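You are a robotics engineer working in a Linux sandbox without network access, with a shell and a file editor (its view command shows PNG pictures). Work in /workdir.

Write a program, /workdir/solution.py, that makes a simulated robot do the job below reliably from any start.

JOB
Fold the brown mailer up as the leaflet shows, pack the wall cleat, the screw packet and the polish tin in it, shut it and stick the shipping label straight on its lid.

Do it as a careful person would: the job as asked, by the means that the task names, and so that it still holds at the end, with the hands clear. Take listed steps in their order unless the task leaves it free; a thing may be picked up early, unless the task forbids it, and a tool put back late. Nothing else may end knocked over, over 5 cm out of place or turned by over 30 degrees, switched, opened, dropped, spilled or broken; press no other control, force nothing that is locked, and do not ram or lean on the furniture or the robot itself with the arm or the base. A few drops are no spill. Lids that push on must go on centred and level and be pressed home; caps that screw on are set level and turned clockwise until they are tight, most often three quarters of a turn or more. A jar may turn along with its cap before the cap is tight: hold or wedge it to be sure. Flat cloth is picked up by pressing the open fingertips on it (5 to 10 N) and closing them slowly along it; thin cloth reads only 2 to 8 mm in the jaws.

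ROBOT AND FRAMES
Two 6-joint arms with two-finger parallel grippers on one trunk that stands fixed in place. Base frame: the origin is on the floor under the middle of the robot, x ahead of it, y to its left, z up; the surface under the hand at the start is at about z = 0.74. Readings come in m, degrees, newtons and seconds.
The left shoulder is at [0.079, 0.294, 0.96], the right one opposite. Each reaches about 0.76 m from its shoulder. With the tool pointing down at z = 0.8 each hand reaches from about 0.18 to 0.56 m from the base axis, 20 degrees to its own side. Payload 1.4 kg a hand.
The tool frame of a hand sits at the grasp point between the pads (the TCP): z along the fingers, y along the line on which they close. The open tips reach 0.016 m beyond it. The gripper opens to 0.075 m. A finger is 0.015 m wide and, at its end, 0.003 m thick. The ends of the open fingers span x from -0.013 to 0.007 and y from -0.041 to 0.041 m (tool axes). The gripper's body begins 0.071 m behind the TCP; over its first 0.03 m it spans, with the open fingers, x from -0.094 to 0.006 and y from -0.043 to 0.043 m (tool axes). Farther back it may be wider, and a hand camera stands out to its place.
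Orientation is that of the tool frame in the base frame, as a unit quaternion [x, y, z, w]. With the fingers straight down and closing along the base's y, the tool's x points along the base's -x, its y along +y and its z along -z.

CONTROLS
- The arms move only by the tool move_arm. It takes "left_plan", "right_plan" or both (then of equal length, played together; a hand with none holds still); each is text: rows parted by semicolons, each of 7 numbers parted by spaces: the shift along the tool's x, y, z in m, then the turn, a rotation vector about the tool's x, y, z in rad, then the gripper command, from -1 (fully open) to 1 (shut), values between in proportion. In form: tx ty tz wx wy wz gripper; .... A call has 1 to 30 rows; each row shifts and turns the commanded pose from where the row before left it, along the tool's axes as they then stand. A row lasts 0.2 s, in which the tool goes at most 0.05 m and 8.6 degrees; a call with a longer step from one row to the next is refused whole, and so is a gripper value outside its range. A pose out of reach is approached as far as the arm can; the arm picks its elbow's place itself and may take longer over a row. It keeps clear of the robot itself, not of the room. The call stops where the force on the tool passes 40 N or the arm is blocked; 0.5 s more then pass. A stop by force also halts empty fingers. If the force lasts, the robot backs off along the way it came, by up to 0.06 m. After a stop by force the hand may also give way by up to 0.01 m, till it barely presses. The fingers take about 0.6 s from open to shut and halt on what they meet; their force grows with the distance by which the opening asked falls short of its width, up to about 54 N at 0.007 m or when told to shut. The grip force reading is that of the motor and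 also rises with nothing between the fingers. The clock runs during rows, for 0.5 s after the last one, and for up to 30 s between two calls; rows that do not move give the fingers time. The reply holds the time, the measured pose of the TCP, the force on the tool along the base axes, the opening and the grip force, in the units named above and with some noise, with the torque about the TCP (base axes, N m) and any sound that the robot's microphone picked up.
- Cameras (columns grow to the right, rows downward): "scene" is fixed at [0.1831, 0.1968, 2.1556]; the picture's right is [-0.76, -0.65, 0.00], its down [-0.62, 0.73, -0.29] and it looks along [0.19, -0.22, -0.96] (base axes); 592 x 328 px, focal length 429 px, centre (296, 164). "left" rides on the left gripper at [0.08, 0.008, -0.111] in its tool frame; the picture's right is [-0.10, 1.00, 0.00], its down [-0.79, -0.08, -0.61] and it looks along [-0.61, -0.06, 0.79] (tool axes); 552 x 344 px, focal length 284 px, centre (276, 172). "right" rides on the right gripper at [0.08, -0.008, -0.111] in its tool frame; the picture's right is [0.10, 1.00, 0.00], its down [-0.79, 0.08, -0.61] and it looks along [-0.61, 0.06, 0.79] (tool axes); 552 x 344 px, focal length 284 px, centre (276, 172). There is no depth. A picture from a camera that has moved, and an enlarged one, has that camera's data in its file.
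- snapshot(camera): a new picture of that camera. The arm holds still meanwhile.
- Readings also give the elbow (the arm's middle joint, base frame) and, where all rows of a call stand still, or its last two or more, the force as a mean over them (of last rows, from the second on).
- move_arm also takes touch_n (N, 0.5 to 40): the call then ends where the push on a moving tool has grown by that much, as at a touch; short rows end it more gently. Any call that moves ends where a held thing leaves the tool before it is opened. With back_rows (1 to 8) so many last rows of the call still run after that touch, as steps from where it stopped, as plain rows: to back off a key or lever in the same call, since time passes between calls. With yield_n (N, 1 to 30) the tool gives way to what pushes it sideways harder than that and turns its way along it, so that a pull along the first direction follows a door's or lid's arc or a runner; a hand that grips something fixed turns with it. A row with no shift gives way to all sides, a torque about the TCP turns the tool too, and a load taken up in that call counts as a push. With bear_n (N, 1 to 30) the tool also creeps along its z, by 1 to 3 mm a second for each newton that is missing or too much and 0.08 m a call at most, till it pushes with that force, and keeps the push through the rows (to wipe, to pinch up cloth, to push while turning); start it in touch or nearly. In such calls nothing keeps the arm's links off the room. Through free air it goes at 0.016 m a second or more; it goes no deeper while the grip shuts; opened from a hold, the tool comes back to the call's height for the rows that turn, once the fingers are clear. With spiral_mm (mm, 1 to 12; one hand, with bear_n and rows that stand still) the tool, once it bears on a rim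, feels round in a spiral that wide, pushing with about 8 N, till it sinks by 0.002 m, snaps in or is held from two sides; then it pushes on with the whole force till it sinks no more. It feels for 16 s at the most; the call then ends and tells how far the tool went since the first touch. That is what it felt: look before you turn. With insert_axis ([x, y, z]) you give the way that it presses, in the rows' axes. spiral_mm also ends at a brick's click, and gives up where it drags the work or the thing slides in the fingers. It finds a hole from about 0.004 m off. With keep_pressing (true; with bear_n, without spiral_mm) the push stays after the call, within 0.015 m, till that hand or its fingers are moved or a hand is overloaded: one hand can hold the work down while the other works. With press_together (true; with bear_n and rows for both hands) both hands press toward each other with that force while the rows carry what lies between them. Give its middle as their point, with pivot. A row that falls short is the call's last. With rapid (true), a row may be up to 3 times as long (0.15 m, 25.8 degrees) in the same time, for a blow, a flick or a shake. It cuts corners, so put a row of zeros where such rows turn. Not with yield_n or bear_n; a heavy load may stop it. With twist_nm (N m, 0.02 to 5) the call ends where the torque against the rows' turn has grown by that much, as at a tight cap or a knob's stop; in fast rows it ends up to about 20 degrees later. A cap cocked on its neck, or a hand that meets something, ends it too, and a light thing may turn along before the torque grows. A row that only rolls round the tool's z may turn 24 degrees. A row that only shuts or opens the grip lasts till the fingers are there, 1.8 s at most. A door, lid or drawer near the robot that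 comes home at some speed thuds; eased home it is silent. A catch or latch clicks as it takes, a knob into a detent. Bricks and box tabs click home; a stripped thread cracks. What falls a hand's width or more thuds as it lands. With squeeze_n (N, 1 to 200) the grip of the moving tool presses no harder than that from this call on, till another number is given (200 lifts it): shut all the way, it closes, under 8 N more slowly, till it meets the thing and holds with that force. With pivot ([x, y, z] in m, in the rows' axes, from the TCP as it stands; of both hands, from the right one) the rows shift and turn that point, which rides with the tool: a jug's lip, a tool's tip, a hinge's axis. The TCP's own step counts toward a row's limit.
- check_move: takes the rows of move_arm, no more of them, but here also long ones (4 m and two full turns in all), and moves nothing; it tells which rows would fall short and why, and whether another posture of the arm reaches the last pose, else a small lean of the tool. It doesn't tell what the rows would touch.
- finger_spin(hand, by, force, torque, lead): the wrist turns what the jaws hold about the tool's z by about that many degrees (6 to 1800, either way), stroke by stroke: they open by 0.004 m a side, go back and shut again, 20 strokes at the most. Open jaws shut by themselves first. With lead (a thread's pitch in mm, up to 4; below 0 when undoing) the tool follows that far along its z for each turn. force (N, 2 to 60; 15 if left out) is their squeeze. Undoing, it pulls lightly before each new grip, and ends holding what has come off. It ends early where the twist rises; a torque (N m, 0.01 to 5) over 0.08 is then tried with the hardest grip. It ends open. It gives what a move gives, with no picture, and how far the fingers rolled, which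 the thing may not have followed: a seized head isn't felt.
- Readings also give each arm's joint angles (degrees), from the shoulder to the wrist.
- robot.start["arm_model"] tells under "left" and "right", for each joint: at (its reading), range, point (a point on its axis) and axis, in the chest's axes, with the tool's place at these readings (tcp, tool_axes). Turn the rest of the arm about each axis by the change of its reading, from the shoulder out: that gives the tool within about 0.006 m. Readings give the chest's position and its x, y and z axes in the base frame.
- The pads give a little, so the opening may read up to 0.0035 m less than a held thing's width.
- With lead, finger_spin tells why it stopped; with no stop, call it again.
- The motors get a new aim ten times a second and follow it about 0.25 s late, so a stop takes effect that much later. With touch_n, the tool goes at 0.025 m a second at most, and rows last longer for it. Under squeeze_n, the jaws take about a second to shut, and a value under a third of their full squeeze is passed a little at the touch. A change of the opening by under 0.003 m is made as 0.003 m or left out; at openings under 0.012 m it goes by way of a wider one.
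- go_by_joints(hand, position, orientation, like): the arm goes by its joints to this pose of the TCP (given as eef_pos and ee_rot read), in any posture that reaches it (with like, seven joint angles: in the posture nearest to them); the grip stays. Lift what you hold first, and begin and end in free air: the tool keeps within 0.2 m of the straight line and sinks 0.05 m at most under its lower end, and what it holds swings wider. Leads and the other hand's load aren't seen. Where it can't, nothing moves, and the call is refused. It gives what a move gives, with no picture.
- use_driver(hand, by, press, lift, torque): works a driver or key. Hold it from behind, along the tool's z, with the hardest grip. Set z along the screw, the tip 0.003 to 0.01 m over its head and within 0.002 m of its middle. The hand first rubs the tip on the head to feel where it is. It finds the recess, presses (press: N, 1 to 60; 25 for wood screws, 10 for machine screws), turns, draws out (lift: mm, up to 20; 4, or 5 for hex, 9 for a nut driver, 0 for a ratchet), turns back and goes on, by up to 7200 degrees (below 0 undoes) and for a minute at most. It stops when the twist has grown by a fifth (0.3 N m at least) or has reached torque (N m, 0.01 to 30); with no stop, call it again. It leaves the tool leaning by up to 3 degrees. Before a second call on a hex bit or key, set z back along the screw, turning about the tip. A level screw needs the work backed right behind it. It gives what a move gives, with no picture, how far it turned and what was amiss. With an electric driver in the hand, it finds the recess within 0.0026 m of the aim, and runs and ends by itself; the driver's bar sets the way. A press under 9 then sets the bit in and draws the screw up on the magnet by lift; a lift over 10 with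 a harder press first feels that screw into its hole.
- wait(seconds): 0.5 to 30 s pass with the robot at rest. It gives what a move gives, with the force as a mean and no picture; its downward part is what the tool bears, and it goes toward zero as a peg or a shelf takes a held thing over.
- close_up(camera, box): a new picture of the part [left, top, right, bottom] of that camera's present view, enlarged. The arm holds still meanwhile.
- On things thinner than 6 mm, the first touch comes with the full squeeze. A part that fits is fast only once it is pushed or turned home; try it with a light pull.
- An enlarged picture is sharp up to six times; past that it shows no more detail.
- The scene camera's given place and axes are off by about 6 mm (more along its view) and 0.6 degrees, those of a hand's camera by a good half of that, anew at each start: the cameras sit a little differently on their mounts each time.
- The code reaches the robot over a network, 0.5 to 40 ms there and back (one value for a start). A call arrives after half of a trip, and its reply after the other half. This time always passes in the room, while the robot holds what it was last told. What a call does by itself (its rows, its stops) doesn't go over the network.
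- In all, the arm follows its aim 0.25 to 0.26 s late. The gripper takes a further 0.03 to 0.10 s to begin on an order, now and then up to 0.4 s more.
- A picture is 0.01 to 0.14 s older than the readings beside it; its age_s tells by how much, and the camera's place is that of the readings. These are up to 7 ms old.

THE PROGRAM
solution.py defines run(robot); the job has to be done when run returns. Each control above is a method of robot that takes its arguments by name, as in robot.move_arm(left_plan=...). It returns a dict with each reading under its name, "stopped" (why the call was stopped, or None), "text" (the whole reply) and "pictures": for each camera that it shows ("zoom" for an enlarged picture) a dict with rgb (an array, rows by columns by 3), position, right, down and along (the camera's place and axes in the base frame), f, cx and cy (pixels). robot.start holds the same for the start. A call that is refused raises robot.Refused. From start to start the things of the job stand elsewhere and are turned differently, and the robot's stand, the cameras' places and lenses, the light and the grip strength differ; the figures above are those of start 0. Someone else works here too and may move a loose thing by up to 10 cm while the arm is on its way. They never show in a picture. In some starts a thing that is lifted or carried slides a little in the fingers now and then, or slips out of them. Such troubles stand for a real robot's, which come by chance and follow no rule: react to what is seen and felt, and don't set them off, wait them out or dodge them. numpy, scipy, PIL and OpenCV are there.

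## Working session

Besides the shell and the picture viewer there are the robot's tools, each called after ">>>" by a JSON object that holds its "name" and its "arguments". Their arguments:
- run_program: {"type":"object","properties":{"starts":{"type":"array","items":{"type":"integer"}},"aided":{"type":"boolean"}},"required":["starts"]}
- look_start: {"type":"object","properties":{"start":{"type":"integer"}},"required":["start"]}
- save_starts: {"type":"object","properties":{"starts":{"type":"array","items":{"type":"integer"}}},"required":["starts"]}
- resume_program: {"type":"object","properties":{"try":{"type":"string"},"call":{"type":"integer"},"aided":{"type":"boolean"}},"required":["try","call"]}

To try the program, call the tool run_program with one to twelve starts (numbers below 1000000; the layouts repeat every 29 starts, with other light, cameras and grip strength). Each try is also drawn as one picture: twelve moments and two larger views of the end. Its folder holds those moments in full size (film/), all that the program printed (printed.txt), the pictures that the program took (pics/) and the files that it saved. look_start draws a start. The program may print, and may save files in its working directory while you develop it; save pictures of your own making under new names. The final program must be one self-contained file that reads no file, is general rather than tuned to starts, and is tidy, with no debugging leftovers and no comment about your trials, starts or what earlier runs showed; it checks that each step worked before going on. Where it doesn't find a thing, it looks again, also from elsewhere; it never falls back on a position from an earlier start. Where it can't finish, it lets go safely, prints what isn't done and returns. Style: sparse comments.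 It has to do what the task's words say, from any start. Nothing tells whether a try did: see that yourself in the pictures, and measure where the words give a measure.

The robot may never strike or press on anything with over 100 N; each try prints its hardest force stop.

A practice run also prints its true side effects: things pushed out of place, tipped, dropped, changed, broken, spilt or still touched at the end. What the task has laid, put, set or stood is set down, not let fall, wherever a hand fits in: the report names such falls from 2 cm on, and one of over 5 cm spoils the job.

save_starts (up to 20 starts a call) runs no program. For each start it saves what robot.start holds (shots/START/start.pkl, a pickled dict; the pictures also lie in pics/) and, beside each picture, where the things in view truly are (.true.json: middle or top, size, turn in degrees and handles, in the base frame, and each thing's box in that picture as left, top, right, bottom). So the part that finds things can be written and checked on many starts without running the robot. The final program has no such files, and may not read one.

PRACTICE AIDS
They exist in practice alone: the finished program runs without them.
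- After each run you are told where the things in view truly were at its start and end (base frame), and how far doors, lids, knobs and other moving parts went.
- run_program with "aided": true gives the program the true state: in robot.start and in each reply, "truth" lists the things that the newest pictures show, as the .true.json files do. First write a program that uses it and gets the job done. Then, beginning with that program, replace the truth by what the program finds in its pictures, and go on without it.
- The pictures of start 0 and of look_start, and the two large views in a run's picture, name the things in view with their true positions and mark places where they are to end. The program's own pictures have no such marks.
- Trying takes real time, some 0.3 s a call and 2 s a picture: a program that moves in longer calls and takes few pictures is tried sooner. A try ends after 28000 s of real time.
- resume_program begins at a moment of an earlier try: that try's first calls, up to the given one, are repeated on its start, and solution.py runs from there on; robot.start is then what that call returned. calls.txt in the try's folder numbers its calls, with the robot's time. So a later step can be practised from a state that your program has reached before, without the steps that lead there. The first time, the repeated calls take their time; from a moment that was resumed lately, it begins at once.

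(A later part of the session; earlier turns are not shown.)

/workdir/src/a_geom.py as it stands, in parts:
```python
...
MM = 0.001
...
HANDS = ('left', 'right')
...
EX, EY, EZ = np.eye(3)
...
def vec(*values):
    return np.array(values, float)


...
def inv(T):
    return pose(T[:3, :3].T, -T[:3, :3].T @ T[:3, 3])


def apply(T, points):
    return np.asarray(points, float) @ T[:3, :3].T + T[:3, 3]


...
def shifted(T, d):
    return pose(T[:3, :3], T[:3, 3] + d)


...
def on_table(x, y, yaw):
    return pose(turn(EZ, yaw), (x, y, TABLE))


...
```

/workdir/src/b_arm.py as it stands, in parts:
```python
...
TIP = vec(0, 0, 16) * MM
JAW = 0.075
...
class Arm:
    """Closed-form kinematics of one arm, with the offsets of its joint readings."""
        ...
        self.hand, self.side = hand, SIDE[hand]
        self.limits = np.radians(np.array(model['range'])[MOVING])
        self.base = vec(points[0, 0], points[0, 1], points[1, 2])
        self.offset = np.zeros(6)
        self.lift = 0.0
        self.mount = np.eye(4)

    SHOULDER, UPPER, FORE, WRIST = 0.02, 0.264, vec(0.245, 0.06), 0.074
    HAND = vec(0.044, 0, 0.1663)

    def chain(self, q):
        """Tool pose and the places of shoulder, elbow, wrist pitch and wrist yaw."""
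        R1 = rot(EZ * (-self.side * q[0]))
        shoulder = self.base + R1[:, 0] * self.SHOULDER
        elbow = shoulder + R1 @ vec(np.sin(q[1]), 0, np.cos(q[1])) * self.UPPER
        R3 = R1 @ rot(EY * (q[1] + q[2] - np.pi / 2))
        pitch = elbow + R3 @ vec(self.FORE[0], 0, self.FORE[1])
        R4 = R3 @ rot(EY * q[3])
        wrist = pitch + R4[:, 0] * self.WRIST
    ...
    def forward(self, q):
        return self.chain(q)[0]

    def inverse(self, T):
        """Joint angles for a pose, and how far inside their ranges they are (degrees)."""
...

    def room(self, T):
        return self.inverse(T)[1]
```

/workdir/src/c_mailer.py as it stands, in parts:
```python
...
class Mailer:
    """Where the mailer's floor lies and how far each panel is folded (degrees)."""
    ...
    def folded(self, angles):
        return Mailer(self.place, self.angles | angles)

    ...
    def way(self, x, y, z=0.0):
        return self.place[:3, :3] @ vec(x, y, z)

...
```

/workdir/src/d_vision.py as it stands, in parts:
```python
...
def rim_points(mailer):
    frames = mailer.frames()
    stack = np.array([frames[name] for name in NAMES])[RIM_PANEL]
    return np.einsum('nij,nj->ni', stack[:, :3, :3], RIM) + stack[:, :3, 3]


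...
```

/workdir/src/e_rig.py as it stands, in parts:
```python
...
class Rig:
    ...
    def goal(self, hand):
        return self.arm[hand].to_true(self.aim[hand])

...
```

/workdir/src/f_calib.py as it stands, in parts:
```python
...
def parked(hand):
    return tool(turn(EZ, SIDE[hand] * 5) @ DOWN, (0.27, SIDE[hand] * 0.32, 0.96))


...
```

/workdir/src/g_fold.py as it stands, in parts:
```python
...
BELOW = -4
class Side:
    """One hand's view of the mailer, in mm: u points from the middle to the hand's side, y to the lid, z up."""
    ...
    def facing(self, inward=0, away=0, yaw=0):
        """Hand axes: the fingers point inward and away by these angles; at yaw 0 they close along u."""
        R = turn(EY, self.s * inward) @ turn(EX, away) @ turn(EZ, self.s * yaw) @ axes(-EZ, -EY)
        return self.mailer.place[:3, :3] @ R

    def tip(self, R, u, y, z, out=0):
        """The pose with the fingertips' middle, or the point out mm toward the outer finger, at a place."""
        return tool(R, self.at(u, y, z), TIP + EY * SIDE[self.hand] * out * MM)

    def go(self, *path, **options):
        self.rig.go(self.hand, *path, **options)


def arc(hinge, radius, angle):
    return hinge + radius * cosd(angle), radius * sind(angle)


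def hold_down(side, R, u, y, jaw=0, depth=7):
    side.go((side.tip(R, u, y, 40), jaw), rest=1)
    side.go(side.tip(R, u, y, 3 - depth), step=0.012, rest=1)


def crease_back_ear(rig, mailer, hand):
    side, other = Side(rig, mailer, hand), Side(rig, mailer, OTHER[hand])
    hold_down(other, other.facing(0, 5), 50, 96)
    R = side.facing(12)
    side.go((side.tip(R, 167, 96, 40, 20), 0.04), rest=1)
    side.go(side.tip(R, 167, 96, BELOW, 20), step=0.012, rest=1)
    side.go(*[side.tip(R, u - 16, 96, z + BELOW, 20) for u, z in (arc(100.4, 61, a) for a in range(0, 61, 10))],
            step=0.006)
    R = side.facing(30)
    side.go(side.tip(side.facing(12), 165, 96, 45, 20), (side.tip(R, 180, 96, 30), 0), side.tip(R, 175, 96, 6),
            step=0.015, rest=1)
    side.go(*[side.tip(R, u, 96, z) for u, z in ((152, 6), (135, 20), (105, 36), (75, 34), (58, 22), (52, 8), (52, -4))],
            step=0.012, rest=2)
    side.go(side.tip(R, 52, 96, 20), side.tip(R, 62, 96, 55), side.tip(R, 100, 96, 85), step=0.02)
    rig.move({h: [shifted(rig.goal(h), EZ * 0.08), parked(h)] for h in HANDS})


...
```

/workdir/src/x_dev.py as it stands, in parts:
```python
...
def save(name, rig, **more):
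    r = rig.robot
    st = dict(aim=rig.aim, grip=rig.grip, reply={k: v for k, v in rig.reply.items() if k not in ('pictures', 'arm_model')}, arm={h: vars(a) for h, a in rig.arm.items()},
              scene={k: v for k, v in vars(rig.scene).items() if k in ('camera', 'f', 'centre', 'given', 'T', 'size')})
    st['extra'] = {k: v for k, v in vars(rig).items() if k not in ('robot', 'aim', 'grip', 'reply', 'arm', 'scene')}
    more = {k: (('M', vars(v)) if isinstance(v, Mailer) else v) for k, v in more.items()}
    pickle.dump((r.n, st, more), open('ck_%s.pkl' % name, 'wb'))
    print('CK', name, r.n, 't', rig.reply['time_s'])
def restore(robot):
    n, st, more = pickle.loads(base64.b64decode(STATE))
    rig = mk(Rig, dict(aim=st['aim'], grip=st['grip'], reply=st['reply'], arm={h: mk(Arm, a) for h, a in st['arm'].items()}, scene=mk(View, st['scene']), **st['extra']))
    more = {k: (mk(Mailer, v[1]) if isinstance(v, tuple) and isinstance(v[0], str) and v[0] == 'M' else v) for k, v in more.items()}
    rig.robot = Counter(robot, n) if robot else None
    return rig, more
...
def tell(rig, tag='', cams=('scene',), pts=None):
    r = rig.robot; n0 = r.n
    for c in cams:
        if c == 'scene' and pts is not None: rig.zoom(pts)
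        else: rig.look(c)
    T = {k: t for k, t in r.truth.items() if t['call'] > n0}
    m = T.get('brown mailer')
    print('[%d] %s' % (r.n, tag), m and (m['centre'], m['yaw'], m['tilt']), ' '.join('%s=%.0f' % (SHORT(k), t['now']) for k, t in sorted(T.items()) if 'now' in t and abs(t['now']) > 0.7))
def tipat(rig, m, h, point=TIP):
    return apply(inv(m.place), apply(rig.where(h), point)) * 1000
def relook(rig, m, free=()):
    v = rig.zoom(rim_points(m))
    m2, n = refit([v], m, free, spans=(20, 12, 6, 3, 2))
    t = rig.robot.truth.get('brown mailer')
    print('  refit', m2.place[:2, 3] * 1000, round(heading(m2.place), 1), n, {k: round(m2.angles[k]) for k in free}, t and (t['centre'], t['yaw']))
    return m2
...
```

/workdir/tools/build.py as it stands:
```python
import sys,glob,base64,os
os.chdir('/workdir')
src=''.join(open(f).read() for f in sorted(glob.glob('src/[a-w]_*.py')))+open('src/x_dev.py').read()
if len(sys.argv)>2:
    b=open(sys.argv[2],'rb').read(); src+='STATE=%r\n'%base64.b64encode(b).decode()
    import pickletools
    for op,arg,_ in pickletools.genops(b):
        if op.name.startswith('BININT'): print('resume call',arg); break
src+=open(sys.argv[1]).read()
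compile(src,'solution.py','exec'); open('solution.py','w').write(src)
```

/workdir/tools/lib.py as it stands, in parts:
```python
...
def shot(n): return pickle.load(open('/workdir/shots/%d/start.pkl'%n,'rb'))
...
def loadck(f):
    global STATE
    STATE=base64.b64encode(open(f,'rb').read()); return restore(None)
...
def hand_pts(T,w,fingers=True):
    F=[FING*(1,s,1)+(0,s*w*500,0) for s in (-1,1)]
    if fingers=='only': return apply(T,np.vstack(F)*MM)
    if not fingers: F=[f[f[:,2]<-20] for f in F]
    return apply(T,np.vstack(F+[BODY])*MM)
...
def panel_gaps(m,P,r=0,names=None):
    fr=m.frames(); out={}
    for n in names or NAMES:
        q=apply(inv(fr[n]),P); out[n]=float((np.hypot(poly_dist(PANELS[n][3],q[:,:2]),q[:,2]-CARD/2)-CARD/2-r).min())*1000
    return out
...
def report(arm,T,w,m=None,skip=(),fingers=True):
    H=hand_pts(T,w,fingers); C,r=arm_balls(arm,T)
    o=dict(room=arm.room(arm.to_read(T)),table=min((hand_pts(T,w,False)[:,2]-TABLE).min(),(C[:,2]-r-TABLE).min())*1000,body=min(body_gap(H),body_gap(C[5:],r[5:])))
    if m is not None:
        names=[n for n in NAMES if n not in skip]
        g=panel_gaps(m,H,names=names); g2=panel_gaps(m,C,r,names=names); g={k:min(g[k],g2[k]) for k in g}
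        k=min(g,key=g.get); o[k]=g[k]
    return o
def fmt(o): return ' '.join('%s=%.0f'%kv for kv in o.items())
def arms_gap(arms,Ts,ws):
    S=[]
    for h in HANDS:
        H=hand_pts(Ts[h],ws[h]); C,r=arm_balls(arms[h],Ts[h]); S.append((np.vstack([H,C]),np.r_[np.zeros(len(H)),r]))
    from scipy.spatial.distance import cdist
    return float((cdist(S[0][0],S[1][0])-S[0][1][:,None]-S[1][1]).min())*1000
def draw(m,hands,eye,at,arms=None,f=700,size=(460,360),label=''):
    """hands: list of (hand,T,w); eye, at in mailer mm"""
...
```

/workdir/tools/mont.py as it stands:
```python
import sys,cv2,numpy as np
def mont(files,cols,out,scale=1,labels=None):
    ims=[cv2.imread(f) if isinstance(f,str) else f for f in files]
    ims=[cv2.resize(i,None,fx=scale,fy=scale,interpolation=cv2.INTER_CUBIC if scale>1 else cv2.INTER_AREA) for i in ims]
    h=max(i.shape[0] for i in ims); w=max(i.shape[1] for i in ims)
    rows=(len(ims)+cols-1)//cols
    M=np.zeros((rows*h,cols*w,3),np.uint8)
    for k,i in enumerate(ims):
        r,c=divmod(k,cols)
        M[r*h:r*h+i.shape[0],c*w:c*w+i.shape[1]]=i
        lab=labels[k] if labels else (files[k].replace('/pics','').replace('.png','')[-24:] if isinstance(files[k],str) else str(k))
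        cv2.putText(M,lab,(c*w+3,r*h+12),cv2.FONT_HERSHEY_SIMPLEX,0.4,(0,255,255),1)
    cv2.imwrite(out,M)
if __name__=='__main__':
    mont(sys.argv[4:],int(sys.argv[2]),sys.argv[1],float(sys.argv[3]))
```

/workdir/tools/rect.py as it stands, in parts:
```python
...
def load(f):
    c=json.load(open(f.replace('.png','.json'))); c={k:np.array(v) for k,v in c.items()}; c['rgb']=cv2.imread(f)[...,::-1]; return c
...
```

>>> {"name": "resume_program", "arguments": {"try": "008_start16", "call": 37, "aided": true}}

```text
start 16: the program ran to its end; ended at 121 s after 41 calls; force stops 0; side effects: none; picture: runs/026_start16/film.png
truly, at the start (base frame, m): brown mailer middle [0.359, -0.008, 0.741], turned -86.0 degrees; wall cleat middle [0.361, 0.336, 0.748], turned 73.0 degrees; brown mailer inside top [0.363, -0.008, 0.743], turned -86.0 degrees; screw packet middle [0.631, 0.23, 0.748], turned -30.0 degrees; polish tin middle [0.496, 0.379, 0.748], turned -11.0 degrees; shipping label middle [0.49, -0.328, 0.815], turned -81.0 degrees; brown mailer left inner wall middle [0.345, 0.204, 0.741], turned to 0.0 degrees (shut 90.0, open 0.0); brown mailer left wall top middle [0.347, 0.167, 0.741], turned to 0.0 degrees (shut 90.0, open 0.0); brown mailer left outer wall middle [0.35, 0.129, 0.741], turned to 0.0 degrees (shut 90.0, open 0.0); brown mailer left front ear middle [0.252, 0.114, 0.741], turned to -0.0 degrees (shut 90.0, open 0.0); brown mailer left back ear middle [0.449, 0.128, 0.741], turned to 0.0 degrees (shut 90.0, open 0.0); brown mailer right inner wall middle [0.373, -0.221, 0.741], turned to 0.0 degrees (shut 90.0, open 0.0); label feeder middle [0.522, -0.323, 0.777], turned -81.0 degrees; brown mailer left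 lid wing middle [0.55, 0.123, 0.741], turned to 0.0 degrees (shut 90.0, open 0.0); brown mailer front wall middle [0.26, -0.015, 0.741], turned to 0.0 degrees (shut 90.0, open 0.0); brown mailer right wall top middle [0.371, -0.184, 0.741], turned to 0.0 degrees (shut 90.0, open 0.0)
truly, at the end (base frame, m): brown mailer middle [0.373, 0.0, 0.741], turned -86.0 degrees; wall cleat middle [0.361, 0.336, 0.748], turned 73.0 degrees; brown mailer inside top [0.377, 0.001, 0.743], turned -86.0 degrees; screw packet middle [0.631, 0.23, 0.748], turned -30.0 degrees; polish tin middle [0.496, 0.379, 0.748], turned -11.0 degrees; shipping label middle [0.49, -0.328, 0.815], turned -81.0 degrees; brown mailer left inner wall middle [0.356, 0.213, 0.742], turned to -0.0 degrees (shut 90.0, open 0.0); brown mailer left wall top middle [0.359, 0.176, 0.742], turned to 0.0 degrees (shut 90.0, open 0.0); brown mailer right inner wall middle [0.389, -0.212, 0.742], turned to -0.0 degrees (shut 90.0, open 0.0); brown mailer right front ear middle [0.284, -0.136, 0.742], turned to 0.0 degrees (shut 90.0, open 0.0); brown mailer right wall top middle [0.386, -0.175, 0.742], turned to -0.0 degrees (shut 90.0, open 0.0); brown mailer left front ear middle [0.264, 0.122, 0.742], turned to 0.5 degrees (shut 90.0, open 0.0); brown mailer left outer wall middle [0.362, 0.138, 0.742], turned to 0.5 degrees (shut 90.0, open 0.0); brown mailer right outer wall middle [0.383, -0.137, 0.742], turned to 0.0 degrees (shut 90.0, open 0.0); brown mailer left back ear middle [0.44, 0.106, 0.785], turned to 89.4 degrees (shut 90.0, open 0.0); label feeder middle [0.522, -0.323, 0.777], turned -81.0 degrees
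truly, parts that move: brown mailer left inner wall turns from 90 (shut) to 0 (open) degrees: 0 at the start, 0 to 0 on the way, -0 at the end; brown mailer left wall top turns from 90 (shut) to 0 (open) degrees: 0 at the start, 0 to 0 on the way, 0 at the end; brown mailer left outer wall turns from 90 (shut) to 0 (open) degrees: 0 at the start, 0 to 0.5 on the way, 0.5 at the end; brown mailer left front ear turns from 90 (shut) to 0 (open) degrees: -0 at the start, -0 to 0.5 on the way, 0.5 at the end; brown mailer left back ear turns from 90 (shut) to 0 (open) degrees: 0 at the start, 0 to 172 on the way, 89.4 at the end; brown mailer right inner wall turns from 90 (shut) to 0 (open) degrees: 0 at the start, 0 to 0 on the way, -0 at the end; brown mailer left lid wing turns from 90 (shut) to 0 (open) degrees: 0 at the start, 0 to 0.1 on the way, 0.1 at the end; brown mailer front wall turns from 90 (shut) to 0 (open) degrees: 0 at the start, 0 to 0.3 on the way, 0.3 at the end
  refit [359.3  -8.1] -85.4 408 {'left back ear': 93} ([0.36, -0.015, 0.742], -87.0)
  refit [357.    9.5] -85.0 403 {'right back ear': 97} ([0.358, 0.003, 0.742], -86.0)
48 48 r [99.8 43.6 36.1] [-1.4 -0.9  7.5] w2.2 [62]  ([0.359, 0.003, 0.741], -86.0, 0) back=48 Lback ear=91 Rback ear=90
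l l [102.   57.4  50.6] [-4.   2.   1.3] w2.2 [66]  ([0.36, 0.003, 0.742], -86.0, 0) back=48 Lback ear=90 Rback ear=90
94 46 l [100.   27.9  31.4] [-5.   0.7 15.1] w2.0 [71]  ([0.361, 0.003, 0.741], -87.0, 0) back=92 Lback ear=91 Rback ear=90
rel l [ 99.7  61.2 115.9] [ 1.  -1.3 -1.2] w25.0 [75]  ([0.373, 0.0, 0.741], -86.0, 0) back=36 Lback ear=89 Rback ear=90
  refit [372.2   7.3] -84.5 383 {'back': 37, 'lid': 0} ([0.373, 0.0, 0.741], -86.0)
[78]  ([0.373, 0.0, 0.741], -86.0, 0) Lback ear=89
CK back 78 t 121.3
```

```bash
cd /workdir && cat >> tools/lib.py <<'E'

class Dry(Rig):
    """offline rig: prints least room and gaps per call"""
    def __init__(s,m=None,skip=(),quiet=False):
        s.arm={h:Arm(h,shot(16)) for h in HANDS}; s.aim={h:parked(h) for h in HANDS}; s.grip=dict.fromkeys(HANDS,-1.0); s.m=m; s.skip=skip; s.n=0; s.worst={}; s.quiet=quiet; s.shots=[]
    def read(s,h): return s.aim[h]
    def force(s,h): return np.zeros(3)
    def width(s,h): return (1-s.grip[h])/2*JAW
    def play(s,tracks,**o):
        W={}
        for k in range(max(map(len,tracks.values()))):
            ws={h:s.width(h) for h in HANDS}
            for h,t in tracks.items():
                s.aim[h]=t[k][0]; ws[h]=(1-t[k][1])/2*JAW
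            r={}
            for h in tracks:
                r.update({h[0]+':'+a:b for a,b in report(s.arm[h],s.aim[h],ws[h],s.m,s.skip,fingers=False).items()})
            r['arms']=arms_gap(s.arm,s.aim,ws)
            for a,b in r.items(): W[a]=min(W.get(a,1e9),b); s.worst[a]=min(s.worst.get(a,1e9),b)
        s.n+=1; s.shots.append([(h,s.aim[h].copy(),s.width(h)) for h in HANDS])
        bad={a:b for a,b in W.items() if b<(8 if 'room' in a else 20)}
        if bad and not s.quiet: print(' ',s.n,fmt(bad))
def dbg(*a,**k): pass
E
cat >> src/g_fold.py <<'E'


def crease_front_wall(rig, mailer):
    side, other = Side(rig, mailer, 'right'), Side(rig, mailer, 'left')
    hold_down(other, other.facing(0, 0, 80), 25, 45)
    R = side.facing(0, 12, 85)

    def near(y, z, half=25):
        return side.tip(R, 28, y, z, -half)

    side.go((near(-140, 40), 0.05), rest=1)
    side.go(near(-140, BELOW), step=0.012, rest=1)
    side.go(*[near(-r + 16, z + BELOW) for r, z in (arc(65.6, 68.7, a) for a in range(0, 61, 10))], step=0.006)
    dbg('lifted', side)
    side.go(near(-135, 50), near(-147, 35), near(-142, 10), step=0.015, rest=1)
    dbg('out', side)
    side.go(near(-120, 12), near(-100, 28), near(-80, 40), near(-58, 45), step=0.01, rest=1)
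    dbg('up', side)
    side.go(near(-40, 38), step=0.01, rest=1)
    dbg('over', side)
    other.go(shifted(rig.goal('left'), EZ * 0.1), parked('left'))
    side.go(near(-25, 25), near(-15, 10), near(-15, -3), step=0.01, rest=2)
    dbg('flat', side)
    side.go(near(-15, 20), near(-25, 55), near(-50, 90), step=0.02)
    dbg('free', side)
    side.go(shifted(rig.goal('right'), EZ * 0.05), parked('right'))
E
cat > /tmp/t4.py <<'E'
exec(open('/workdir/tools/lib.py').read())
for X0 in (0.345,0.375):
    print(X0)
    m=Mailer(on_table(X0,0,-90),{'left back ear':90,'right back ear':90,'back':36})
    r=Dry(m); crease_front_wall(r,m)
mont([draw(m,r.shots[k],(350,-300,300),(0,-20,50)) for k in (3,6,7,9)],2,'v/a.png')
E
python3 /tmp/t4.py
```

```text
0.345
  3 r:body=6
  4 r:body=-0
  5 r:body=5 arms=11
  6 r:body=-2
  7 r:body=5 arms=-2
  8 arms=-11
  9 arms=-19
0.375
  5 arms=-2
  6 arms=7
  7 arms=-6
  8 arms=-15
  9 arms=-25
```

View /workdir/v/a.png

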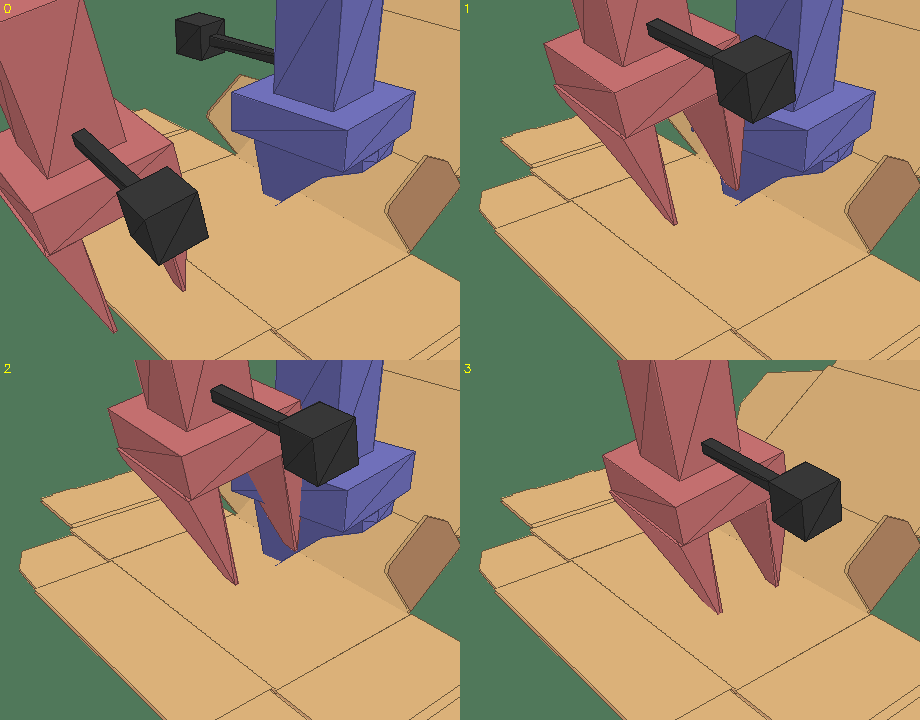

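```bash
cd /workdir && cat > /tmp/t5.py <<'E'
exec(open('/workdir/tools/lib.py').read())
import itertools
m=Mailer(on_table(0.365,0,-90),{'left back ear':90,'right back ear':90,'back':36})
r=Dry(m); s=Side(r,m,'right'); o=Side(r,m,'left')
res=[]
for hx,hy,yaw,lean,away in itertools.product((10,25,40,55),(30,45),(0,20,40,60),(0,10,20),(0,)):
    H=o.tip(o.facing(lean,away,yaw),hx,hy,3)
    rep=report(r.arm['left'],H,0.06,m,fingers=False); pg=panel_gaps(m,hand_pts(H,0.06),names=['left back ear','back','lid','left wing'])
    for wx in (45,60,75):
        R=s.facing(0,12,88)
        g=[arms_gap(r.arm,{'left':H,'right':s.tip(R,wx,y,z,-w*500)},{'left':0.06,'right':w}) for y,z,w in ((-140,0,0.05),(-95,55,0.05),(-60,45,0.04),(-45,40,0.03))]
        res.append((hx+wx,min(g),min(pg.values()),hx,hy,yaw,lean,wx,np.round(g),round(rep['room'])))
for tot in sorted(set(x[0] for x in res)):
    for x in sorted([x for x in res if x[0]==tot],key=lambda x:-min(x[1],x[2]+10))[:3]: print(x[0],round(x[2]),x[3:])
E
python3 /tmp/t5.py
```

```text
55 6 (10, 30, 20, 20, 45, array([25., 15., 14., 13.]), 56)
55 -1 (10, 45, 40, 10, 45, array([53., 24., 14., 14.]), 40)
55 -1 (10, 45, 60, 20, 45, array([83., 46., 18., 12.]), 53)
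70 6 (10, 30, 20, 20, 60, array([36., 30., 23., 16.]), 56)
70 1 (25, 30, 20, 20, 45, array([36., 30., 23., 16.]), 57)
70 -1 (10, 45, 40, 10, 60, array([62., 35., 26., 19.]), 40)
85 10 (10, 30, 20, 10, 75, array([34., 21., 19., 15.]), 45)
85 10 (25, 30, 20, 10, 60, array([34., 21., 19., 15.]), 47)
85 6 (10, 30, 20, 20, 75, array([49., 45., 23., 15.]), 56)
100 10 (25, 30, 20, 10, 75, array([46., 36., 23., 15.]), 47)
100 3 (25, 30, 40, 20, 75, array([76., 45., 22., 15.]), 57)
100 2 (40, 30, 60, 20, 60, array([69., 44., 18., 12.]), 59)
115 13 (40, 30, 20, 0, 75, array([43., 26., 24., 18.]), 37)
115 4 (40, 30, 40, 10, 75, array([76., 43., 18., 13.]), 48)
115 3 (40, 45, 20, 0, 75, array([52., 30., 26., 25.]), 34)
130 3 (55, 30, 60, 0, 75, array([69., 42., 18., 11.]), 39)
130 1 (55, 30, 60, 10, 75, array([74., 48., 23., 14.]), 50)
130 2 (55, 30, 40, 0, 75, array([77., 44., 18., 11.]), 39)
```

```bash
cd /workdir && cat > /tmp/t5.py <<'E'
exec(open('/workdir/tools/lib.py').read())
from scipy.optimize import minimize
m=Mailer(on_table(0.365,0,-90),{'left back ear':90,'right back ear':90,'back':36})
r=Dry(m); s=Side(r,m,'right'); o=Side(r,m,'left')
def ev(x,tot,wl,hw):
    hx,hy,yaw,lean,away=x; wx=tot-hx
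    H=o.tip(o.facing(lean,away,yaw),hx,hy,3)
    room=r.arm['left'].room(H); pg=min(panel_gaps(m,hand_pts(H,hw),names=['left back ear','right back ear','lid','left wing']).values())
    R=s.facing(wl,12,88)
    g=[arms_gap(r.arm,{'left':H,'right':s.tip(R,wx,y,z,-w*500)},{'left':hw,'right':w}) for y,z,w in ((-95,55,0.05),(-60,45,0.04),(-45,40,0.03))]
    return min(min(g),pg*1.5,room*3,(56-hy)*5,(80-wx)*5),g,pg,room
for wl in (0,15,25):
  for tot in (40,70,100):
    best=None
    for x0 in ((10,45,40,10,-5),(10,45,85,0,-10)):
        f=minimize(lambda x:-ev(x,tot,wl,0.0)[0],x0,method='Nelder-Mead',options=dict(maxfev=150,initial_simplex=np.vstack([x0,x0+np.diag([15,-8,20,10,8])])))
        if best is None or f.fun<best.fun: best=f
    e=ev(best.x,tot,wl,0.0); print(wl,tot,best.x,np.round(e[1]),round(e[2]),round(e[3]))
E
python3 /tmp/t5.py
```

```text
0 40 [ 26.6  48.5  72.7  20.  -13. ] [48. 35. 34.] 23 34
0 70 [ 27.3  43.5  72.   11.2 -14.1] [45. 32. 30.] 20 24
0 100 [ 36.4  48.6  81.4   8.3 -14.6] [58. 42. 37.] 25 20
15 40 [ 31.3  48.8  72.5  12.  -10.9] [55. 41. 36.] 24 30
15 70 [27.8 47.8 68.  16.7 -8.2] [75. 48. 41.] 27 39
15 100 [ 43.8  45.7  79.1  10.  -12.5] [76. 50. 43.] 29 28
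25 40 [17.3 47.  60.2 19.9 -5.7] [69. 45. 38.] 26 45
25 70 [-0.5 46.4 50.6 21.6  1. ] [78. 53. 46.] 31 52
25 100 [ 40.9  47.3  79.9  12.8 -11. ] [77. 51. 45.] 29 32
```

```bash
cd /workdir && python3 - <<'E'
s=open('src/b_arm.py').read()
s=s.replace('''    def room(self, T):
        return self.inverse(T)[1]
''','''    def room(self, T):
        return self.inverse(T)[1]

    def pushing(self, T, force, point=TIP):
        """The pose to ask of the soft joints so that the hand, standing at T, pushes with a force."""
        q = self.inverse(T)[0]
        here = apply(self.forward(q), point)
        torque = [(apply(self.forward(q + d), point) - here) @ force / 1e-5 for d in np.eye(6) * 1e-5]
        return self.forward(q + torque / self.STIFFNESS)
''')
s=s.replace('''    HAND = vec(0.044, 0, 0.1663)
''','''    HAND = vec(0.044, 0, 0.1663)
    STIFFNESS = vec(200, 250, 200, 16, 16, 9)
''')
open('src/b_arm.py','w').write(s)
s=open('src/g_fold.py').read()
a=s.index('def hold_down'); b=s.index('def crease_back_ear')
s=s[:a]+'''def hold_down(side, R, u, y, jaw=0, force=14):
    side.go((side.tip(R, u, y, 40), jaw), rest=1)
    T = side.tip(R, u, y, 2)
    side.go(T, step=0.012, rest=1)
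    dbg('touch', side)
    side.go(side.rig.arm[side.hand].pushing(T, -EZ * force), step=0.004, rest=1)
    dbg('held', side)


'''+s[b:]
s=s.replace("hold_down(other, other.facing(0, 0, 80), 25, 45)","hold_down(other, other.facing(14, -11, 73), 30, 48)")
s=s.replace("R = side.facing(0, 12, 85)","R = side.facing(10, 12, 88)").replace("side.tip(R, 28, y, z, -half)","side.tip(R, 25, y, z, -half)")
open('src/g_fold.py','w').write(s)
E
cat > /tmp/t4.py <<'E'
exec(open('/workdir/tools/lib.py').read())
for X0 in (0.345,0.375):
    print(X0)
    m=Mailer(on_table(X0,0,-90),{'left back ear':90,'right back ear':90,'back':36})
    r=Dry(m); crease_front_wall(r,m)
o=Side(r,m,'left'); T=o.tip(o.facing(14,-11,73),30,48,3)
for F in np.eye(3)*10: print(F,(apply(r.arm['left'].pushing(T,F),TIP)-apply(T,TIP))*1000)
E
python3 /tmp/t4.py
cat > src/x1.py <<'E'
def run(robot):
    rig,st=restore(robot); m=st['m']
    crease_front_wall(rig,m)
    m=relook(rig,m.folded({'front':92}),['back','front'])
    tell(rig,'',pts=rim_points(m))
    save('front',rig,m=m)
E
python3 tools/build.py src/x1.py runs/026_start16/ck_back.pkl
```

```text
0.345
  3 l:lid=17 l:back=15
  4 r:body=5
  5 r:body=0
  6 r:body=6
  7 r:body=-2
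  8 r:body=5
  9 arms=20
  10 arms=6
0.375
  3 l:lid=16 l:back=13
  10 arms=5
[10.  0.  0.] [46.2 -6.9  2. ]
[ 0. 10.  0.] [-7.7 35.7 -0.9]
[ 0.  0. 10.] [-1.9 -3.  11.1]
resume call 78
```

>>> {"name": "resume_program", "arguments": {"try": "026_start16", "call": 78, "aided": true}}

```text
start 16: the program crashed; ended at 143 s after 14 calls; force stops 0; side effects: kit mailer is still touched; picture: runs/027_start16/film.png
truly, at the start (base frame, m): brown mailer middle [0.359, -0.008, 0.741], turned -86.0 degrees; wall cleat middle [0.361, 0.336, 0.748], turned 73.0 degrees; brown mailer inside top [0.363, -0.008, 0.743], turned -86.0 degrees; screw packet middle [0.631, 0.23, 0.748], turned -30.0 degrees; polish tin middle [0.496, 0.379, 0.748], turned -11.0 degrees; shipping label middle [0.49, -0.328, 0.815], turned -81.0 degrees; brown mailer left inner wall middle [0.345, 0.204, 0.741], turned to 0.0 degrees (shut 90.0, open 0.0); brown mailer left wall top middle [0.347, 0.167, 0.741], turned to 0.0 degrees (shut 90.0, open 0.0); brown mailer left outer wall middle [0.35, 0.129, 0.741], turned to 0.0 degrees (shut 90.0, open 0.0); brown mailer left front ear middle [0.252, 0.114, 0.741], turned to -0.0 degrees (shut 90.0, open 0.0); brown mailer left back ear middle [0.449, 0.128, 0.741], turned to 0.0 degrees (shut 90.0, open 0.0); brown mailer right inner wall middle [0.373, -0.221, 0.741], turned to 0.0 degrees (shut 90.0, open 0.0); label feeder middle [0.522, -0.323, 0.777], turned -81.0 degrees; brown mailer left lid wing middle [0.55, 0.123, 0.741], turned to 0.0 degrees (shut 90.0, open 0.0); brown mailer front wall middle [0.26, -0.015, 0.741], turned to 0.0 degrees (shut 90.0, open 0.0); brown mailer right wall top middle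 [0.371, -0.184, 0.741], turned to 0.0 degrees (shut 90.0, open 0.0)
truly, at the end (base frame, m): brown mailer middle [0.378, -0.002, 0.741], turned -83.0 degrees; wall cleat middle [0.361, 0.336, 0.748], turned 73.0 degrees; brown mailer inside top [0.382, -0.002, 0.743], turned -83.0 degrees; screw packet middle [0.631, 0.23, 0.748], turned -30.0 degrees; polish tin middle [0.496, 0.379, 0.748], turned -11.0 degrees; shipping label middle [0.49, -0.328, 0.815], turned -81.0 degrees; brown mailer back wall middle [0.472, 0.01, 0.761], turned to 33.4 degrees (shut 90.0, open 0.0); brown mailer left back ear middle [0.442, 0.107, 0.784], turned to 89.4 degrees (shut 90.0, open 0.0); brown mailer front wall middle [0.279, -0.015, 0.742], turned to -0.0 degrees (shut 90.0, open 0.0); brown mailer left outer wall middle [0.361, 0.135, 0.742], turned to 0.1 degrees (shut 90.0, open 0.0); brown mailer right outer wall middle [0.395, -0.139, 0.742], turned to 0.1 degrees (shut 90.0, open 0.0); brown mailer right front ear middle [0.296, -0.143, 0.742], turned to -0.0 degrees (shut 90.0, open 0.0); brown mailer right back ear middle [0.467, -0.092, 0.784], turned to 90.4 degrees (shut 90.0, open 0.0); brown mailer lid middle [0.553, 0.02, 0.814], turned to -0.2 degrees (shut 90.0, open 0.0); brown mailer left wall top middle [0.356, 0.172, 0.742], turned to -0.0 degrees (shut 90.0, open 0.0); brown mailer left lid wing middle [0.539, 0.137, 0.815], turned to 0.1 degrees (shut 90.0, open 0.0)
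truly, parts that move: brown mailer left inner wall turns from 90 (shut) to 0 (open) degrees: 0 at the start, 0 to 0 on the way, -0 at the end; brown mailer left wall top turns from 90 (shut) to 0 (open) degrees: 0 at the start, 0 to 0 on the way, -0 at the end; brown mailer left outer wall turns from 90 (shut) to 0 (open) degrees: 0 at the start, 0 to 3 on the way, 0.1 at the end; brown mailer left front ear turns from 90 (shut) to 0 (open) degrees: -0 at the start, -0 to 0.5 on the way, 0.3 at the end; brown mailer left back ear turns from 90 (shut) to 0 (open) degrees: 0 at the start, 0 to 172 on the way, 89.4 at the end; brown mailer right inner wall turns from 90 (shut) to 0 (open) degrees: 0 at the start, 0 to 0 on the way, -0 at the end; brown mailer left lid wing turns from 90 (shut) to 0 (open) degrees: 0 at the start, 0 to 0.1 on the way, 0.1 at the end; brown mailer front wall turns from 90 (shut) to 0 (open) degrees: 0 at the start, 0 to 11.4 on the way, -0 at the end
touch l [32.4 47.9  5.8] [-0.8  0.2  1.5] w0.0 [81]  ([0.373, 0.0, 0.741], -86.0, 0) back=36 Lback ear=89 Rback ear=90
held l [33.  46.6  0.8] [ 3.3 -1.2 19.4] w0.0 [83]  ([0.373, 0.0, 0.741], -86.0, 0) back=36 Lback ear=89 Rback ear=90
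lifted r [ 36.5 -90.6  53. ] [-9.6 -1.4 -2.2] w50.8 [87]  ([0.38, -0.002, 0.754], -83.0, 12) back=36 front=11 Lback ear=89 Louter=3 Rback ear=90 Router=2
out r [  26.4 -119.    16.4] [-0.6  0.6  2.6] w50.0 [89]  ([0.378, -0.002, 0.741], -83.0, 0) back=33 Lback ear=89 Rback ear=90
up r [ 25.7 -31.2  52.5] [-3.4 -2.   1.3] w50.0 [91]  ([0.378, -0.002, 0.741], -83.0, 0) back=33 Lback ear=89 Rback ear=90
Traceback (most recent call last):
  File "solution.py", line 837, in run
    crease_front_wall(rig,m)
    ~~~~~~~~~~~~~~~~~^^^^^^^
  File "solution.py", line 760, in crease_front_wall
    side.go(near(-40, 38), step=0.01, rest=1)
    ~~~~~~~^^^^^^^^^^^^^^^^^^^^^^^^^^^^^^^^^^
  File "solution.py", line 688, in go
    self.rig.go(self.hand, *path, **options)
    ~~~~~~~~~~~^^^^^^^^^^^^^^^^^^^^^^^^^^^^^
  File "solution.py", line 553, in go
    self.move({hand: list(path)}, **options)
    ~~~~~~~~~^^^^^^^^^^^^^^^^^^^^^^^^^^^^^^^
  File "solution.py", line 531, in move
    self.play(tracks, **options)
    ~~~~~~~~~^^^^^^^^^^^^^^^^^^^
  File "solution.py", line 826, in _logged
    try: _play(self,tracks,**o)
         ~~~~~^^^^^^^^^^^^^^^^^
  File "solution.py", line 550, in play
    raise Trouble(self.reply['stopped'] or text[text.index('out of reach'):].split('\n')[0])
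<run_path>.Trouble: out of reach, approached as far as the arm can: row 1 (row 1: the arm would meet the other arm; short by 0.005 m and 0.0 degrees)
```

```bash
cd /workdir && python3 - <<'E'
s=open('src/g_fold.py').read()
a=s.index('def crease_front_wall')
s=s[:a]+'''def crease_front_wall(rig, mailer):
    side, other = Side(rig, mailer, 'right'), Side(rig, mailer, 'left')
    hold_down(other, other.facing(16, -12, 75), 35, 22, force=18)

    def near(y, z, lean=12, jaw=50):
        return side.tip(side.facing(12, lean, 88), 28, y, z, -jaw / 2), jaw * MM

    side.go(near(-140, 40), rest=1)
    side.go(near(-140, BELOW), step=0.012, rest=1)
    side.go(*[near(-r + 20, z + BELOW) for r, z in (arc(65.6, 68.7, a) for a in range(0, 61, 10))], step=0.006)
    dbg('lifted', side)
    side.go(near(-140, 50), near(-150, 35, 14, 34), near(-145, 10, 14, 34), step=0.015, rest=1)
    dbg('out', side)
    side.go(*[near(y, z, lean, 34) for y, z, lean in ((-120, 12, 20), (-98, 28, 28), (-76, 40, 36), (-52, 44, 40))],
            step=0.01, rest=1)
    dbg('up', side)
    side.go(near(-30, 30, 40, 34), step=0.01, rest=1)
    dbg('over', side)
    other.go(shifted(rig.goal('left'), other.mailer.way(0, 0.02, 0.08)), parked('left'))
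    T = near(-20, 6, 25, 34)[0]
    side.go(near(-22, 18, 32, 34), T, rig.arm['right'].pushing(T, -EZ * 10), step=0.01, rest=2)
    dbg('flat', side)
    side.go(near(-20, 20, 25, 34), near(-30, 55, 25, 34), near(-55, 90, 20, 34), step=0.02)
    dbg('free', side)
    side.go(shifted(rig.goal('right'), EZ * 0.05), parked('right'))
'''
open('src/g_fold.py','w').write(s)
E
cat > /tmp/t4.py <<'E'
exec(open('/workdir/tools/lib.py').read())
for X0 in (0.36,0.385):
    print(X0)
    m=Mailer(on_table(X0,0,-90),{'left back ear':90,'right back ear':90,'back':36})
    r=Dry(m); crease_front_wall(r,m)
E
python3 /tmp/t4.py
python3 tools/build.py src/x1.py runs/026_start16/ck_back.pkl
```

```text
0.36
  3 l:left back ear=17
  4 r:body=18
  5 r:body=15
  7 r:body=-3
  8 r:body=4
  9 r:body=19
0.385
  3 l:table=20 l:left back ear=18 l:floor=17
  7 r:body=19
resume call 78
```

>>> {"name": "resume_program", "arguments": {"try": "026_start16", "call": 78, "aided": true}}

```text
start 16: the program ran to its end; ended at 156 s after 23 calls; force stops 0; side effects: none; picture: runs/028_start16/film.png
truly, at the start (base frame, m): brown mailer middle [0.359, -0.008, 0.741], turned -86.0 degrees; wall cleat middle [0.361, 0.336, 0.748], turned 73.0 degrees; brown mailer inside top [0.363, -0.008, 0.743], turned -86.0 degrees; screw packet middle [0.631, 0.23, 0.748], turned -30.0 degrees; polish tin middle [0.496, 0.379, 0.748], turned -11.0 degrees; shipping label middle [0.49, -0.328, 0.815], turned -81.0 degrees; brown mailer left inner wall middle [0.345, 0.204, 0.741], turned to 0.0 degrees (shut 90.0, open 0.0); brown mailer left wall top middle [0.347, 0.167, 0.741], turned to 0.0 degrees (shut 90.0, open 0.0); brown mailer left outer wall middle [0.35, 0.129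, 0.741], turned to 0.0 degrees (shut 90.0, open 0.0); brown mailer left front ear middle [0.252, 0.114, 0.741], turned to -0.0 degrees (shut 90.0, open 0.0); brown mailer left back ear middle [0.449, 0.128, 0.741], turned to 0.0 degrees (shut 90.0, open 0.0); brown mailer right inner wall middle [0.373, -0.221, 0.741], turned to 0.0 degrees (shut 90.0, open 0.0); label feeder middle [0.522, -0.323, 0.777], turned -81.0 degrees; brown mailer left lid wing middle [0.55, 0.123, 0.741], turned to 0.0 degrees (shut 90.0, open 0.0); brown mailer front wall middle [0.26, -0.015, 0.741], turned to 0.0 degrees (shut 90.0, open 0.0); brown mailer right wall top middle [0.371, -0.184, 0.741], turned to 0.0 degrees (shut 90.0, open 0.0)
truly, at the end (base frame, m): brown mailer middle [0.373, 0.0, 0.741], turned -85.0 degrees; wall cleat middle [0.361, 0.336, 0.748], turned 73.0 degrees; brown mailer inside top [0.377, 0.0, 0.743], turned -85.0 degrees; screw packet middle [0.631, 0.23, 0.748], turned -30.0 degrees; polish tin middle [0.496, 0.379, 0.748], turned -11.0 degrees; shipping label middle [0.49, -0.328, 0.815], turned -81.0 degrees; brown mailer left inner wall middle [0.355, 0.212, 0.742], turned to -0.0 degrees (shut 90.0, open 0.0); brown mailer left wall top middle [0.358, 0.175, 0.742], turned to -0.0 degrees (shut 90.0, open 0.0); brown mailer right inner wall middle [0.391, -0.213, 0.742], turned to -0.0 degrees (shut 90.0, open 0.0); brown mailer right front ear middle [0.286, -0.137, 0.742], turned to 0.0 degrees (shut 90.0, open 0.0); brown mailer left front ear middle [0.264, 0.121, 0.742], turned to 0.5 degrees (shut 90.0, open 0.0); brown mailer left outer wall middle [0.362, 0.137, 0.742], turned to 0.2 degrees (shut 90.0, open 0.0); brown mailer right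 wall top middle [0.388, -0.175, 0.742], turned to -0.0 degrees (shut 90.0, open 0.0); brown mailer left back ear middle [0.439, 0.106, 0.785], turned to 89.4 degrees (shut 90.0, open 0.0); brown mailer right outer wall middle [0.385, -0.138, 0.742], turned to 0.0 degrees (shut 90.0, open 0.0); label feeder middle [0.522, -0.323, 0.777], turned -81.0 degrees
truly, parts that move: brown mailer left inner wall turns from 90 (shut) to 0 (open) degrees: 0 at the start, 0 to 0 on the way, -0 at the end; brown mailer left wall top turns from 90 (shut) to 0 (open) degrees: 0 at the start, 0 to 0 on the way, -0 at the end; brown mailer left outer wall turns from 90 (shut) to 0 (open) degrees: 0 at the start, 0 to 0.5 on the way, 0.2 at the end; brown mailer left front ear turns from 90 (shut) to 0 (open) degrees: -0 at the start, -0 to 0.5 on the way, 0.5 at the end; brown mailer left back ear turns from 90 (shut) to 0 (open) degrees: 0 at the start, 0 to 89.4 on the way, 89.4 at the end; brown mailer right inner wall turns from 90 (shut) to 0 (open) degrees: 0 at the start, 0 to 0 on the way, -0 at the end; brown mailer left lid wing turns from 90 (shut) to 0 (open) degrees: 0 at the start, 0 to 0.1 on the way, 0.1 at the end; brown mailer front wall turns from 90 (shut) to 0 (open) degrees: 0 at the start, 0 to 0.3 on the way, 0 at the end
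touch l [37.8 22.6  5.7] [-0.9  0.2  1.6] w0.0 [81]  ([0.373, 0.0, 0.741], -86.0, 0) back=36 Lback ear=89 Rback ear=90
held l [38.9 20.5  0.1] [ 2.3 -0.1 23.7] w0.0 [83]  ([0.373, 0.0, 0.741], -86.0, 0) back=36 Lback ear=89 Rback ear=90
lifted r [ 27.9 -54.6  59.5] [-2.8 -2.  -1.2] w50.0 [87]  ([0.374, 0.0, 0.741], -85.0, 0) back=36 Lback ear=89 Rback ear=90
out r [  29.  -129.5   15.7] [-0.2 -0.4  2.6] w34.0 [89]  ([0.374, 0.0, 0.741], -85.0, 0) back=36 Lback ear=89 Rback ear=90
up r [ 30.4 -41.7  52.8] [-2.3 -4.   2.3] w34.0 [91]  ([0.373, 0.0, 0.741], -85.0, 0) back=36 Lback ear=89 Rback ear=90
over r [ 32.7 -18.9  40.6] [-1.4 -2.1  1.4] w34.0 [93]  ([0.373, 0.0, 0.741], -85.0, 0) back=36 Lback ear=89 Rback ear=90
flat r [29.8 -5.1 11.2] [-1.2  0.2 12.1] w33.7 [96]  ([0.374, 0.0, 0.741], -85.0, 0) back=36 Lback ear=89 Rback ear=90
free r [ 29.3 -36.   94. ] [-0.5  0.2 -2.6] w34.0 [98]  ([0.373, 0.0, 0.741], -85.0, 0) back=36 Lback ear=89 Rback ear=90
  refit [372.5   6.6] -84.0 325 {'back': 37, 'front': 91} ([0.373, 0.0, 0.741], -85.0)
[101]  ([0.373, 0.0, 0.741], -85.0, 0) Lback ear=89
CK front 101 t 155.5
```

```bash
cd /workdir && cat > tools/log.py <<'E'
exec(open('/workdir/tools/lib.py').read())
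# usage: log.py run ck hand [from] [to] : commanded and reached tip (mailer mm), force
rig,st=loadck(sys.argv[2]); m=st['m']; L=pickle.load(open(sys.argv[1]+'/log.pkl','rb')); h=sys.argv[3]
lo,hi=(int(a) for a in (sys.argv[4:6] or (0,9999)))
for n,aim,r,o in L:
    if not lo<=n<=hi: continue
    rig.reply=r; rig.aim=aim
    c=apply(inv(m.place),apply(rig.goal(h),TIP))*1000; p=tipat(rig,m,h)
    arm=rig.arm[h]
    print(n,c,p-c,m.place[:3,:3].T@rig.force(h),'w%.1f'%(rig.width(h)*1000),np.degrees(arm.inverse(rig.read(h))[0]-arm.inverse(aim[h])[0]))
E
python3 tools/log.py runs/028_start16 runs/026_start16/ck_back.pkl right 84 99;python3 tools/log.py runs/027_start16 runs/026_start16/ck_back.pkl right 84 86
```

```text
84 [  29.9 -115.6   44.9] [ 1.  -3.8  1. ] [ 2.1 -1.6  1.8] w50.0 [ 0.2 -0.3  0.   0.8 -0.2  1.1]
85 [  29.9 -115.6    0.9] [-0.1 -0.8  2.7] [-0.6 -0.7  2.5] w50.0 [-0.1 -0.4 -0.4  1.1 -0.3  0.6]
86 [ 29.9 -55.5  60.4] [-2.1  0.9 -0.9] [ 1.7 -3.  -1.2] w50.0 [ 0.2  0.2 -0.  -0.7  0.2  0.8]
88 [  29.4 -128.5   13.9] [-0.4 -1.   1.8] [ 0.4 -0.2  2.6] w34.0 [-0.1 -0.2 -0.5  1.1 -0.5 -0.2]
90 [ 30.9 -39.   54.6] [-0.4 -2.7 -1.7] [ 3.8 -2.7  2.3] w34.0 [ 0.1  0.  -0.4  1.2 -0.6  0.7]
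92 [ 30.9 -17.   40.6] [ 1.8 -1.9  0. ] [ 2.  -1.6  1.4] w34.0 [ 0.2 -0.1 -0.2  1.1  0.5  0.6]
94 [ 30.9 -17.   40.6] [ 1.4 -1.6  0.1] [ 1.9 -2.   2.8] w34.0 [ 0.2 -0.  -0.4  1.3  0.6  0.7]
95 [ 39.9 -23.9  -1.6] [-10.1  18.8  12.8] [-0.3 -1.1 12.1] w33.7 [ 0.1 -0.6 -0.6 -3.3  2.  -0.6]
97 [ 29.8 -39.   95.6] [-0.5  3.1 -1.5] [-0.2 -0.5 -2.6] w34.0 [ 0.   0.4  0.1 -0.9  0.6 -0.3]
99 [ 315.9 -133.4  220. ] [0.6 1.7 0.1] [-2.2 -3.  -2.8] w34.0 [ 0.4 -0.2  0.  -0.4  0.6 -0. ]
84 [  26.8 -115.6   45. ] [ 0.1 -4.3  1. ] [ 2.3 -1.2  1.9] w50.0 [ 0.3 -0.2 -0.1  0.9 -0.3  1. ]
85 [  26.8 -115.6    1. ] [-0.2 -1.6  2.1] [-0.3 -0.9  2.4] w50.0 [ 0.  -0.3 -0.4  1.1 -0.3  0.4]
86 [ 26.8 -59.5  60.5] [  9.8 -31.1  -7.4] [ 0.5 -9.7 -2.2] w50.8 [ 0.5  0.3  0.3  5.5 -3.7  2.3]
```

```bash
cd /workdir && ls runs/028_start16/pics/*.png && python3 tools/mont.py v/a.png 3 0.8 $(ls runs/028_start16/pics/*.png | sed -n '3,9p') $(ls runs/027_start16/pics/*.png | sed -n '3,4p')
```

```text
runs/028_start16/pics/101_zoom.png
runs/028_start16/pics/104_left.png
runs/028_start16/pics/106_left.png
runs/028_start16/pics/111_right.png
runs/028_start16/pics/114_right.png
runs/028_start16/pics/116_right.png
runs/028_start16/pics/118_right.png
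runs/028_start16/pics/122_right.png
runs/028_start16/pics/124_right.png
runs/028_start16/pics/127_zoom.png
runs/028_start16/pics/128_zoom.png
```

View /workdir/v/a.png

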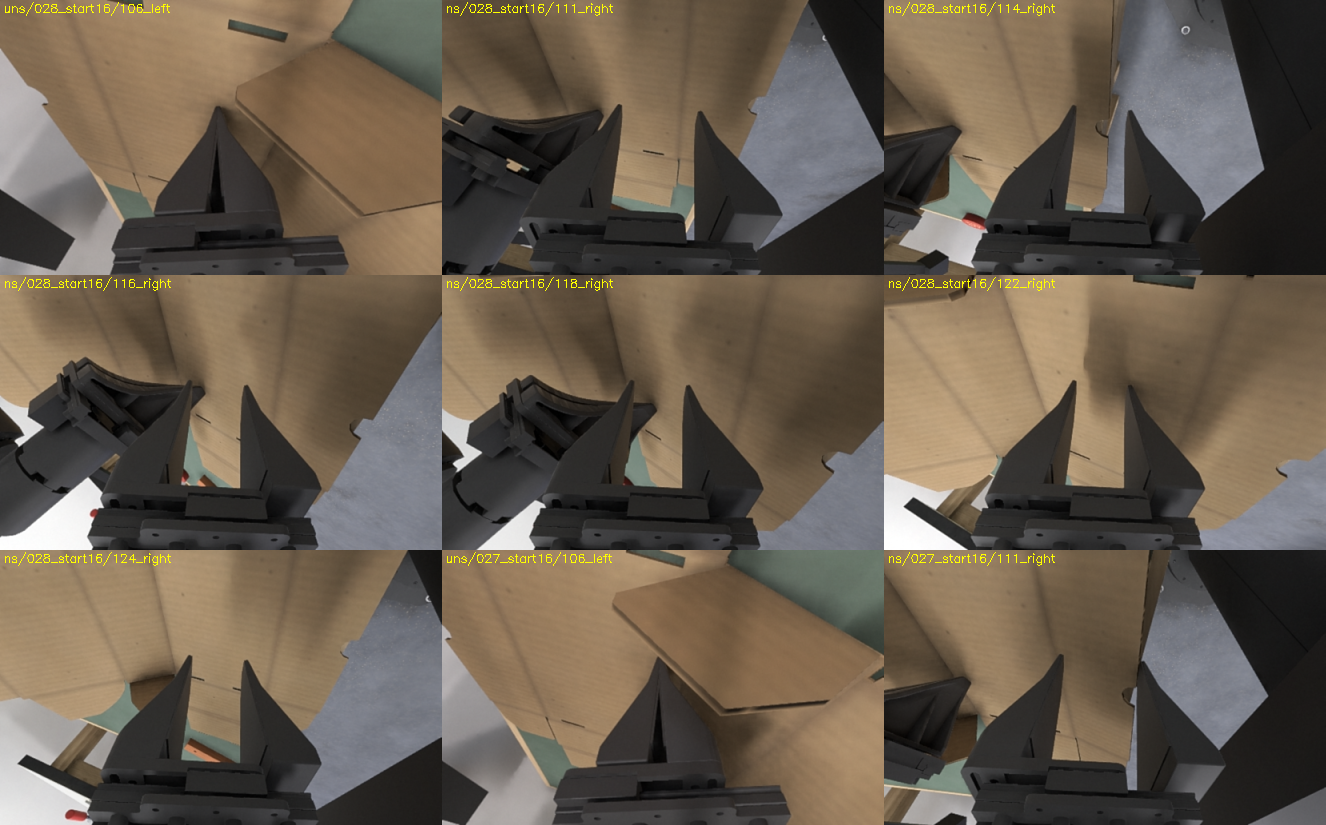

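```bash
cd /workdir && python3 - <<'E'
s=open('src/g_fold.py').read()
s=s.replace("""    side.go(*[near(-r + 20, z + BELOW) for r, z in (arc(65.6, 68.7, a) for a in range(0, 61, 10))], step=0.006)
""","""    dbg('down', side)
    for a0 in (0, 20, 40):
      side.go(*[rig.arm['right'].pushing(near(-r, z + BELOW)[0], mailer.way(0, np.interp(z, (0, 60), (9, 4)), 1.5))
              for r, z in (arc(65.6, 68.7, a) for a in range(a0, a0 + 21, 10))], step=0.006)
      dbg('lift', side, 'left')
""")
open('src/g_fold.py','w').write(s)
E
python3 tools/build.py src/x1.py runs/026_start16/ck_back.pkl
```

```text
resume call 78
```

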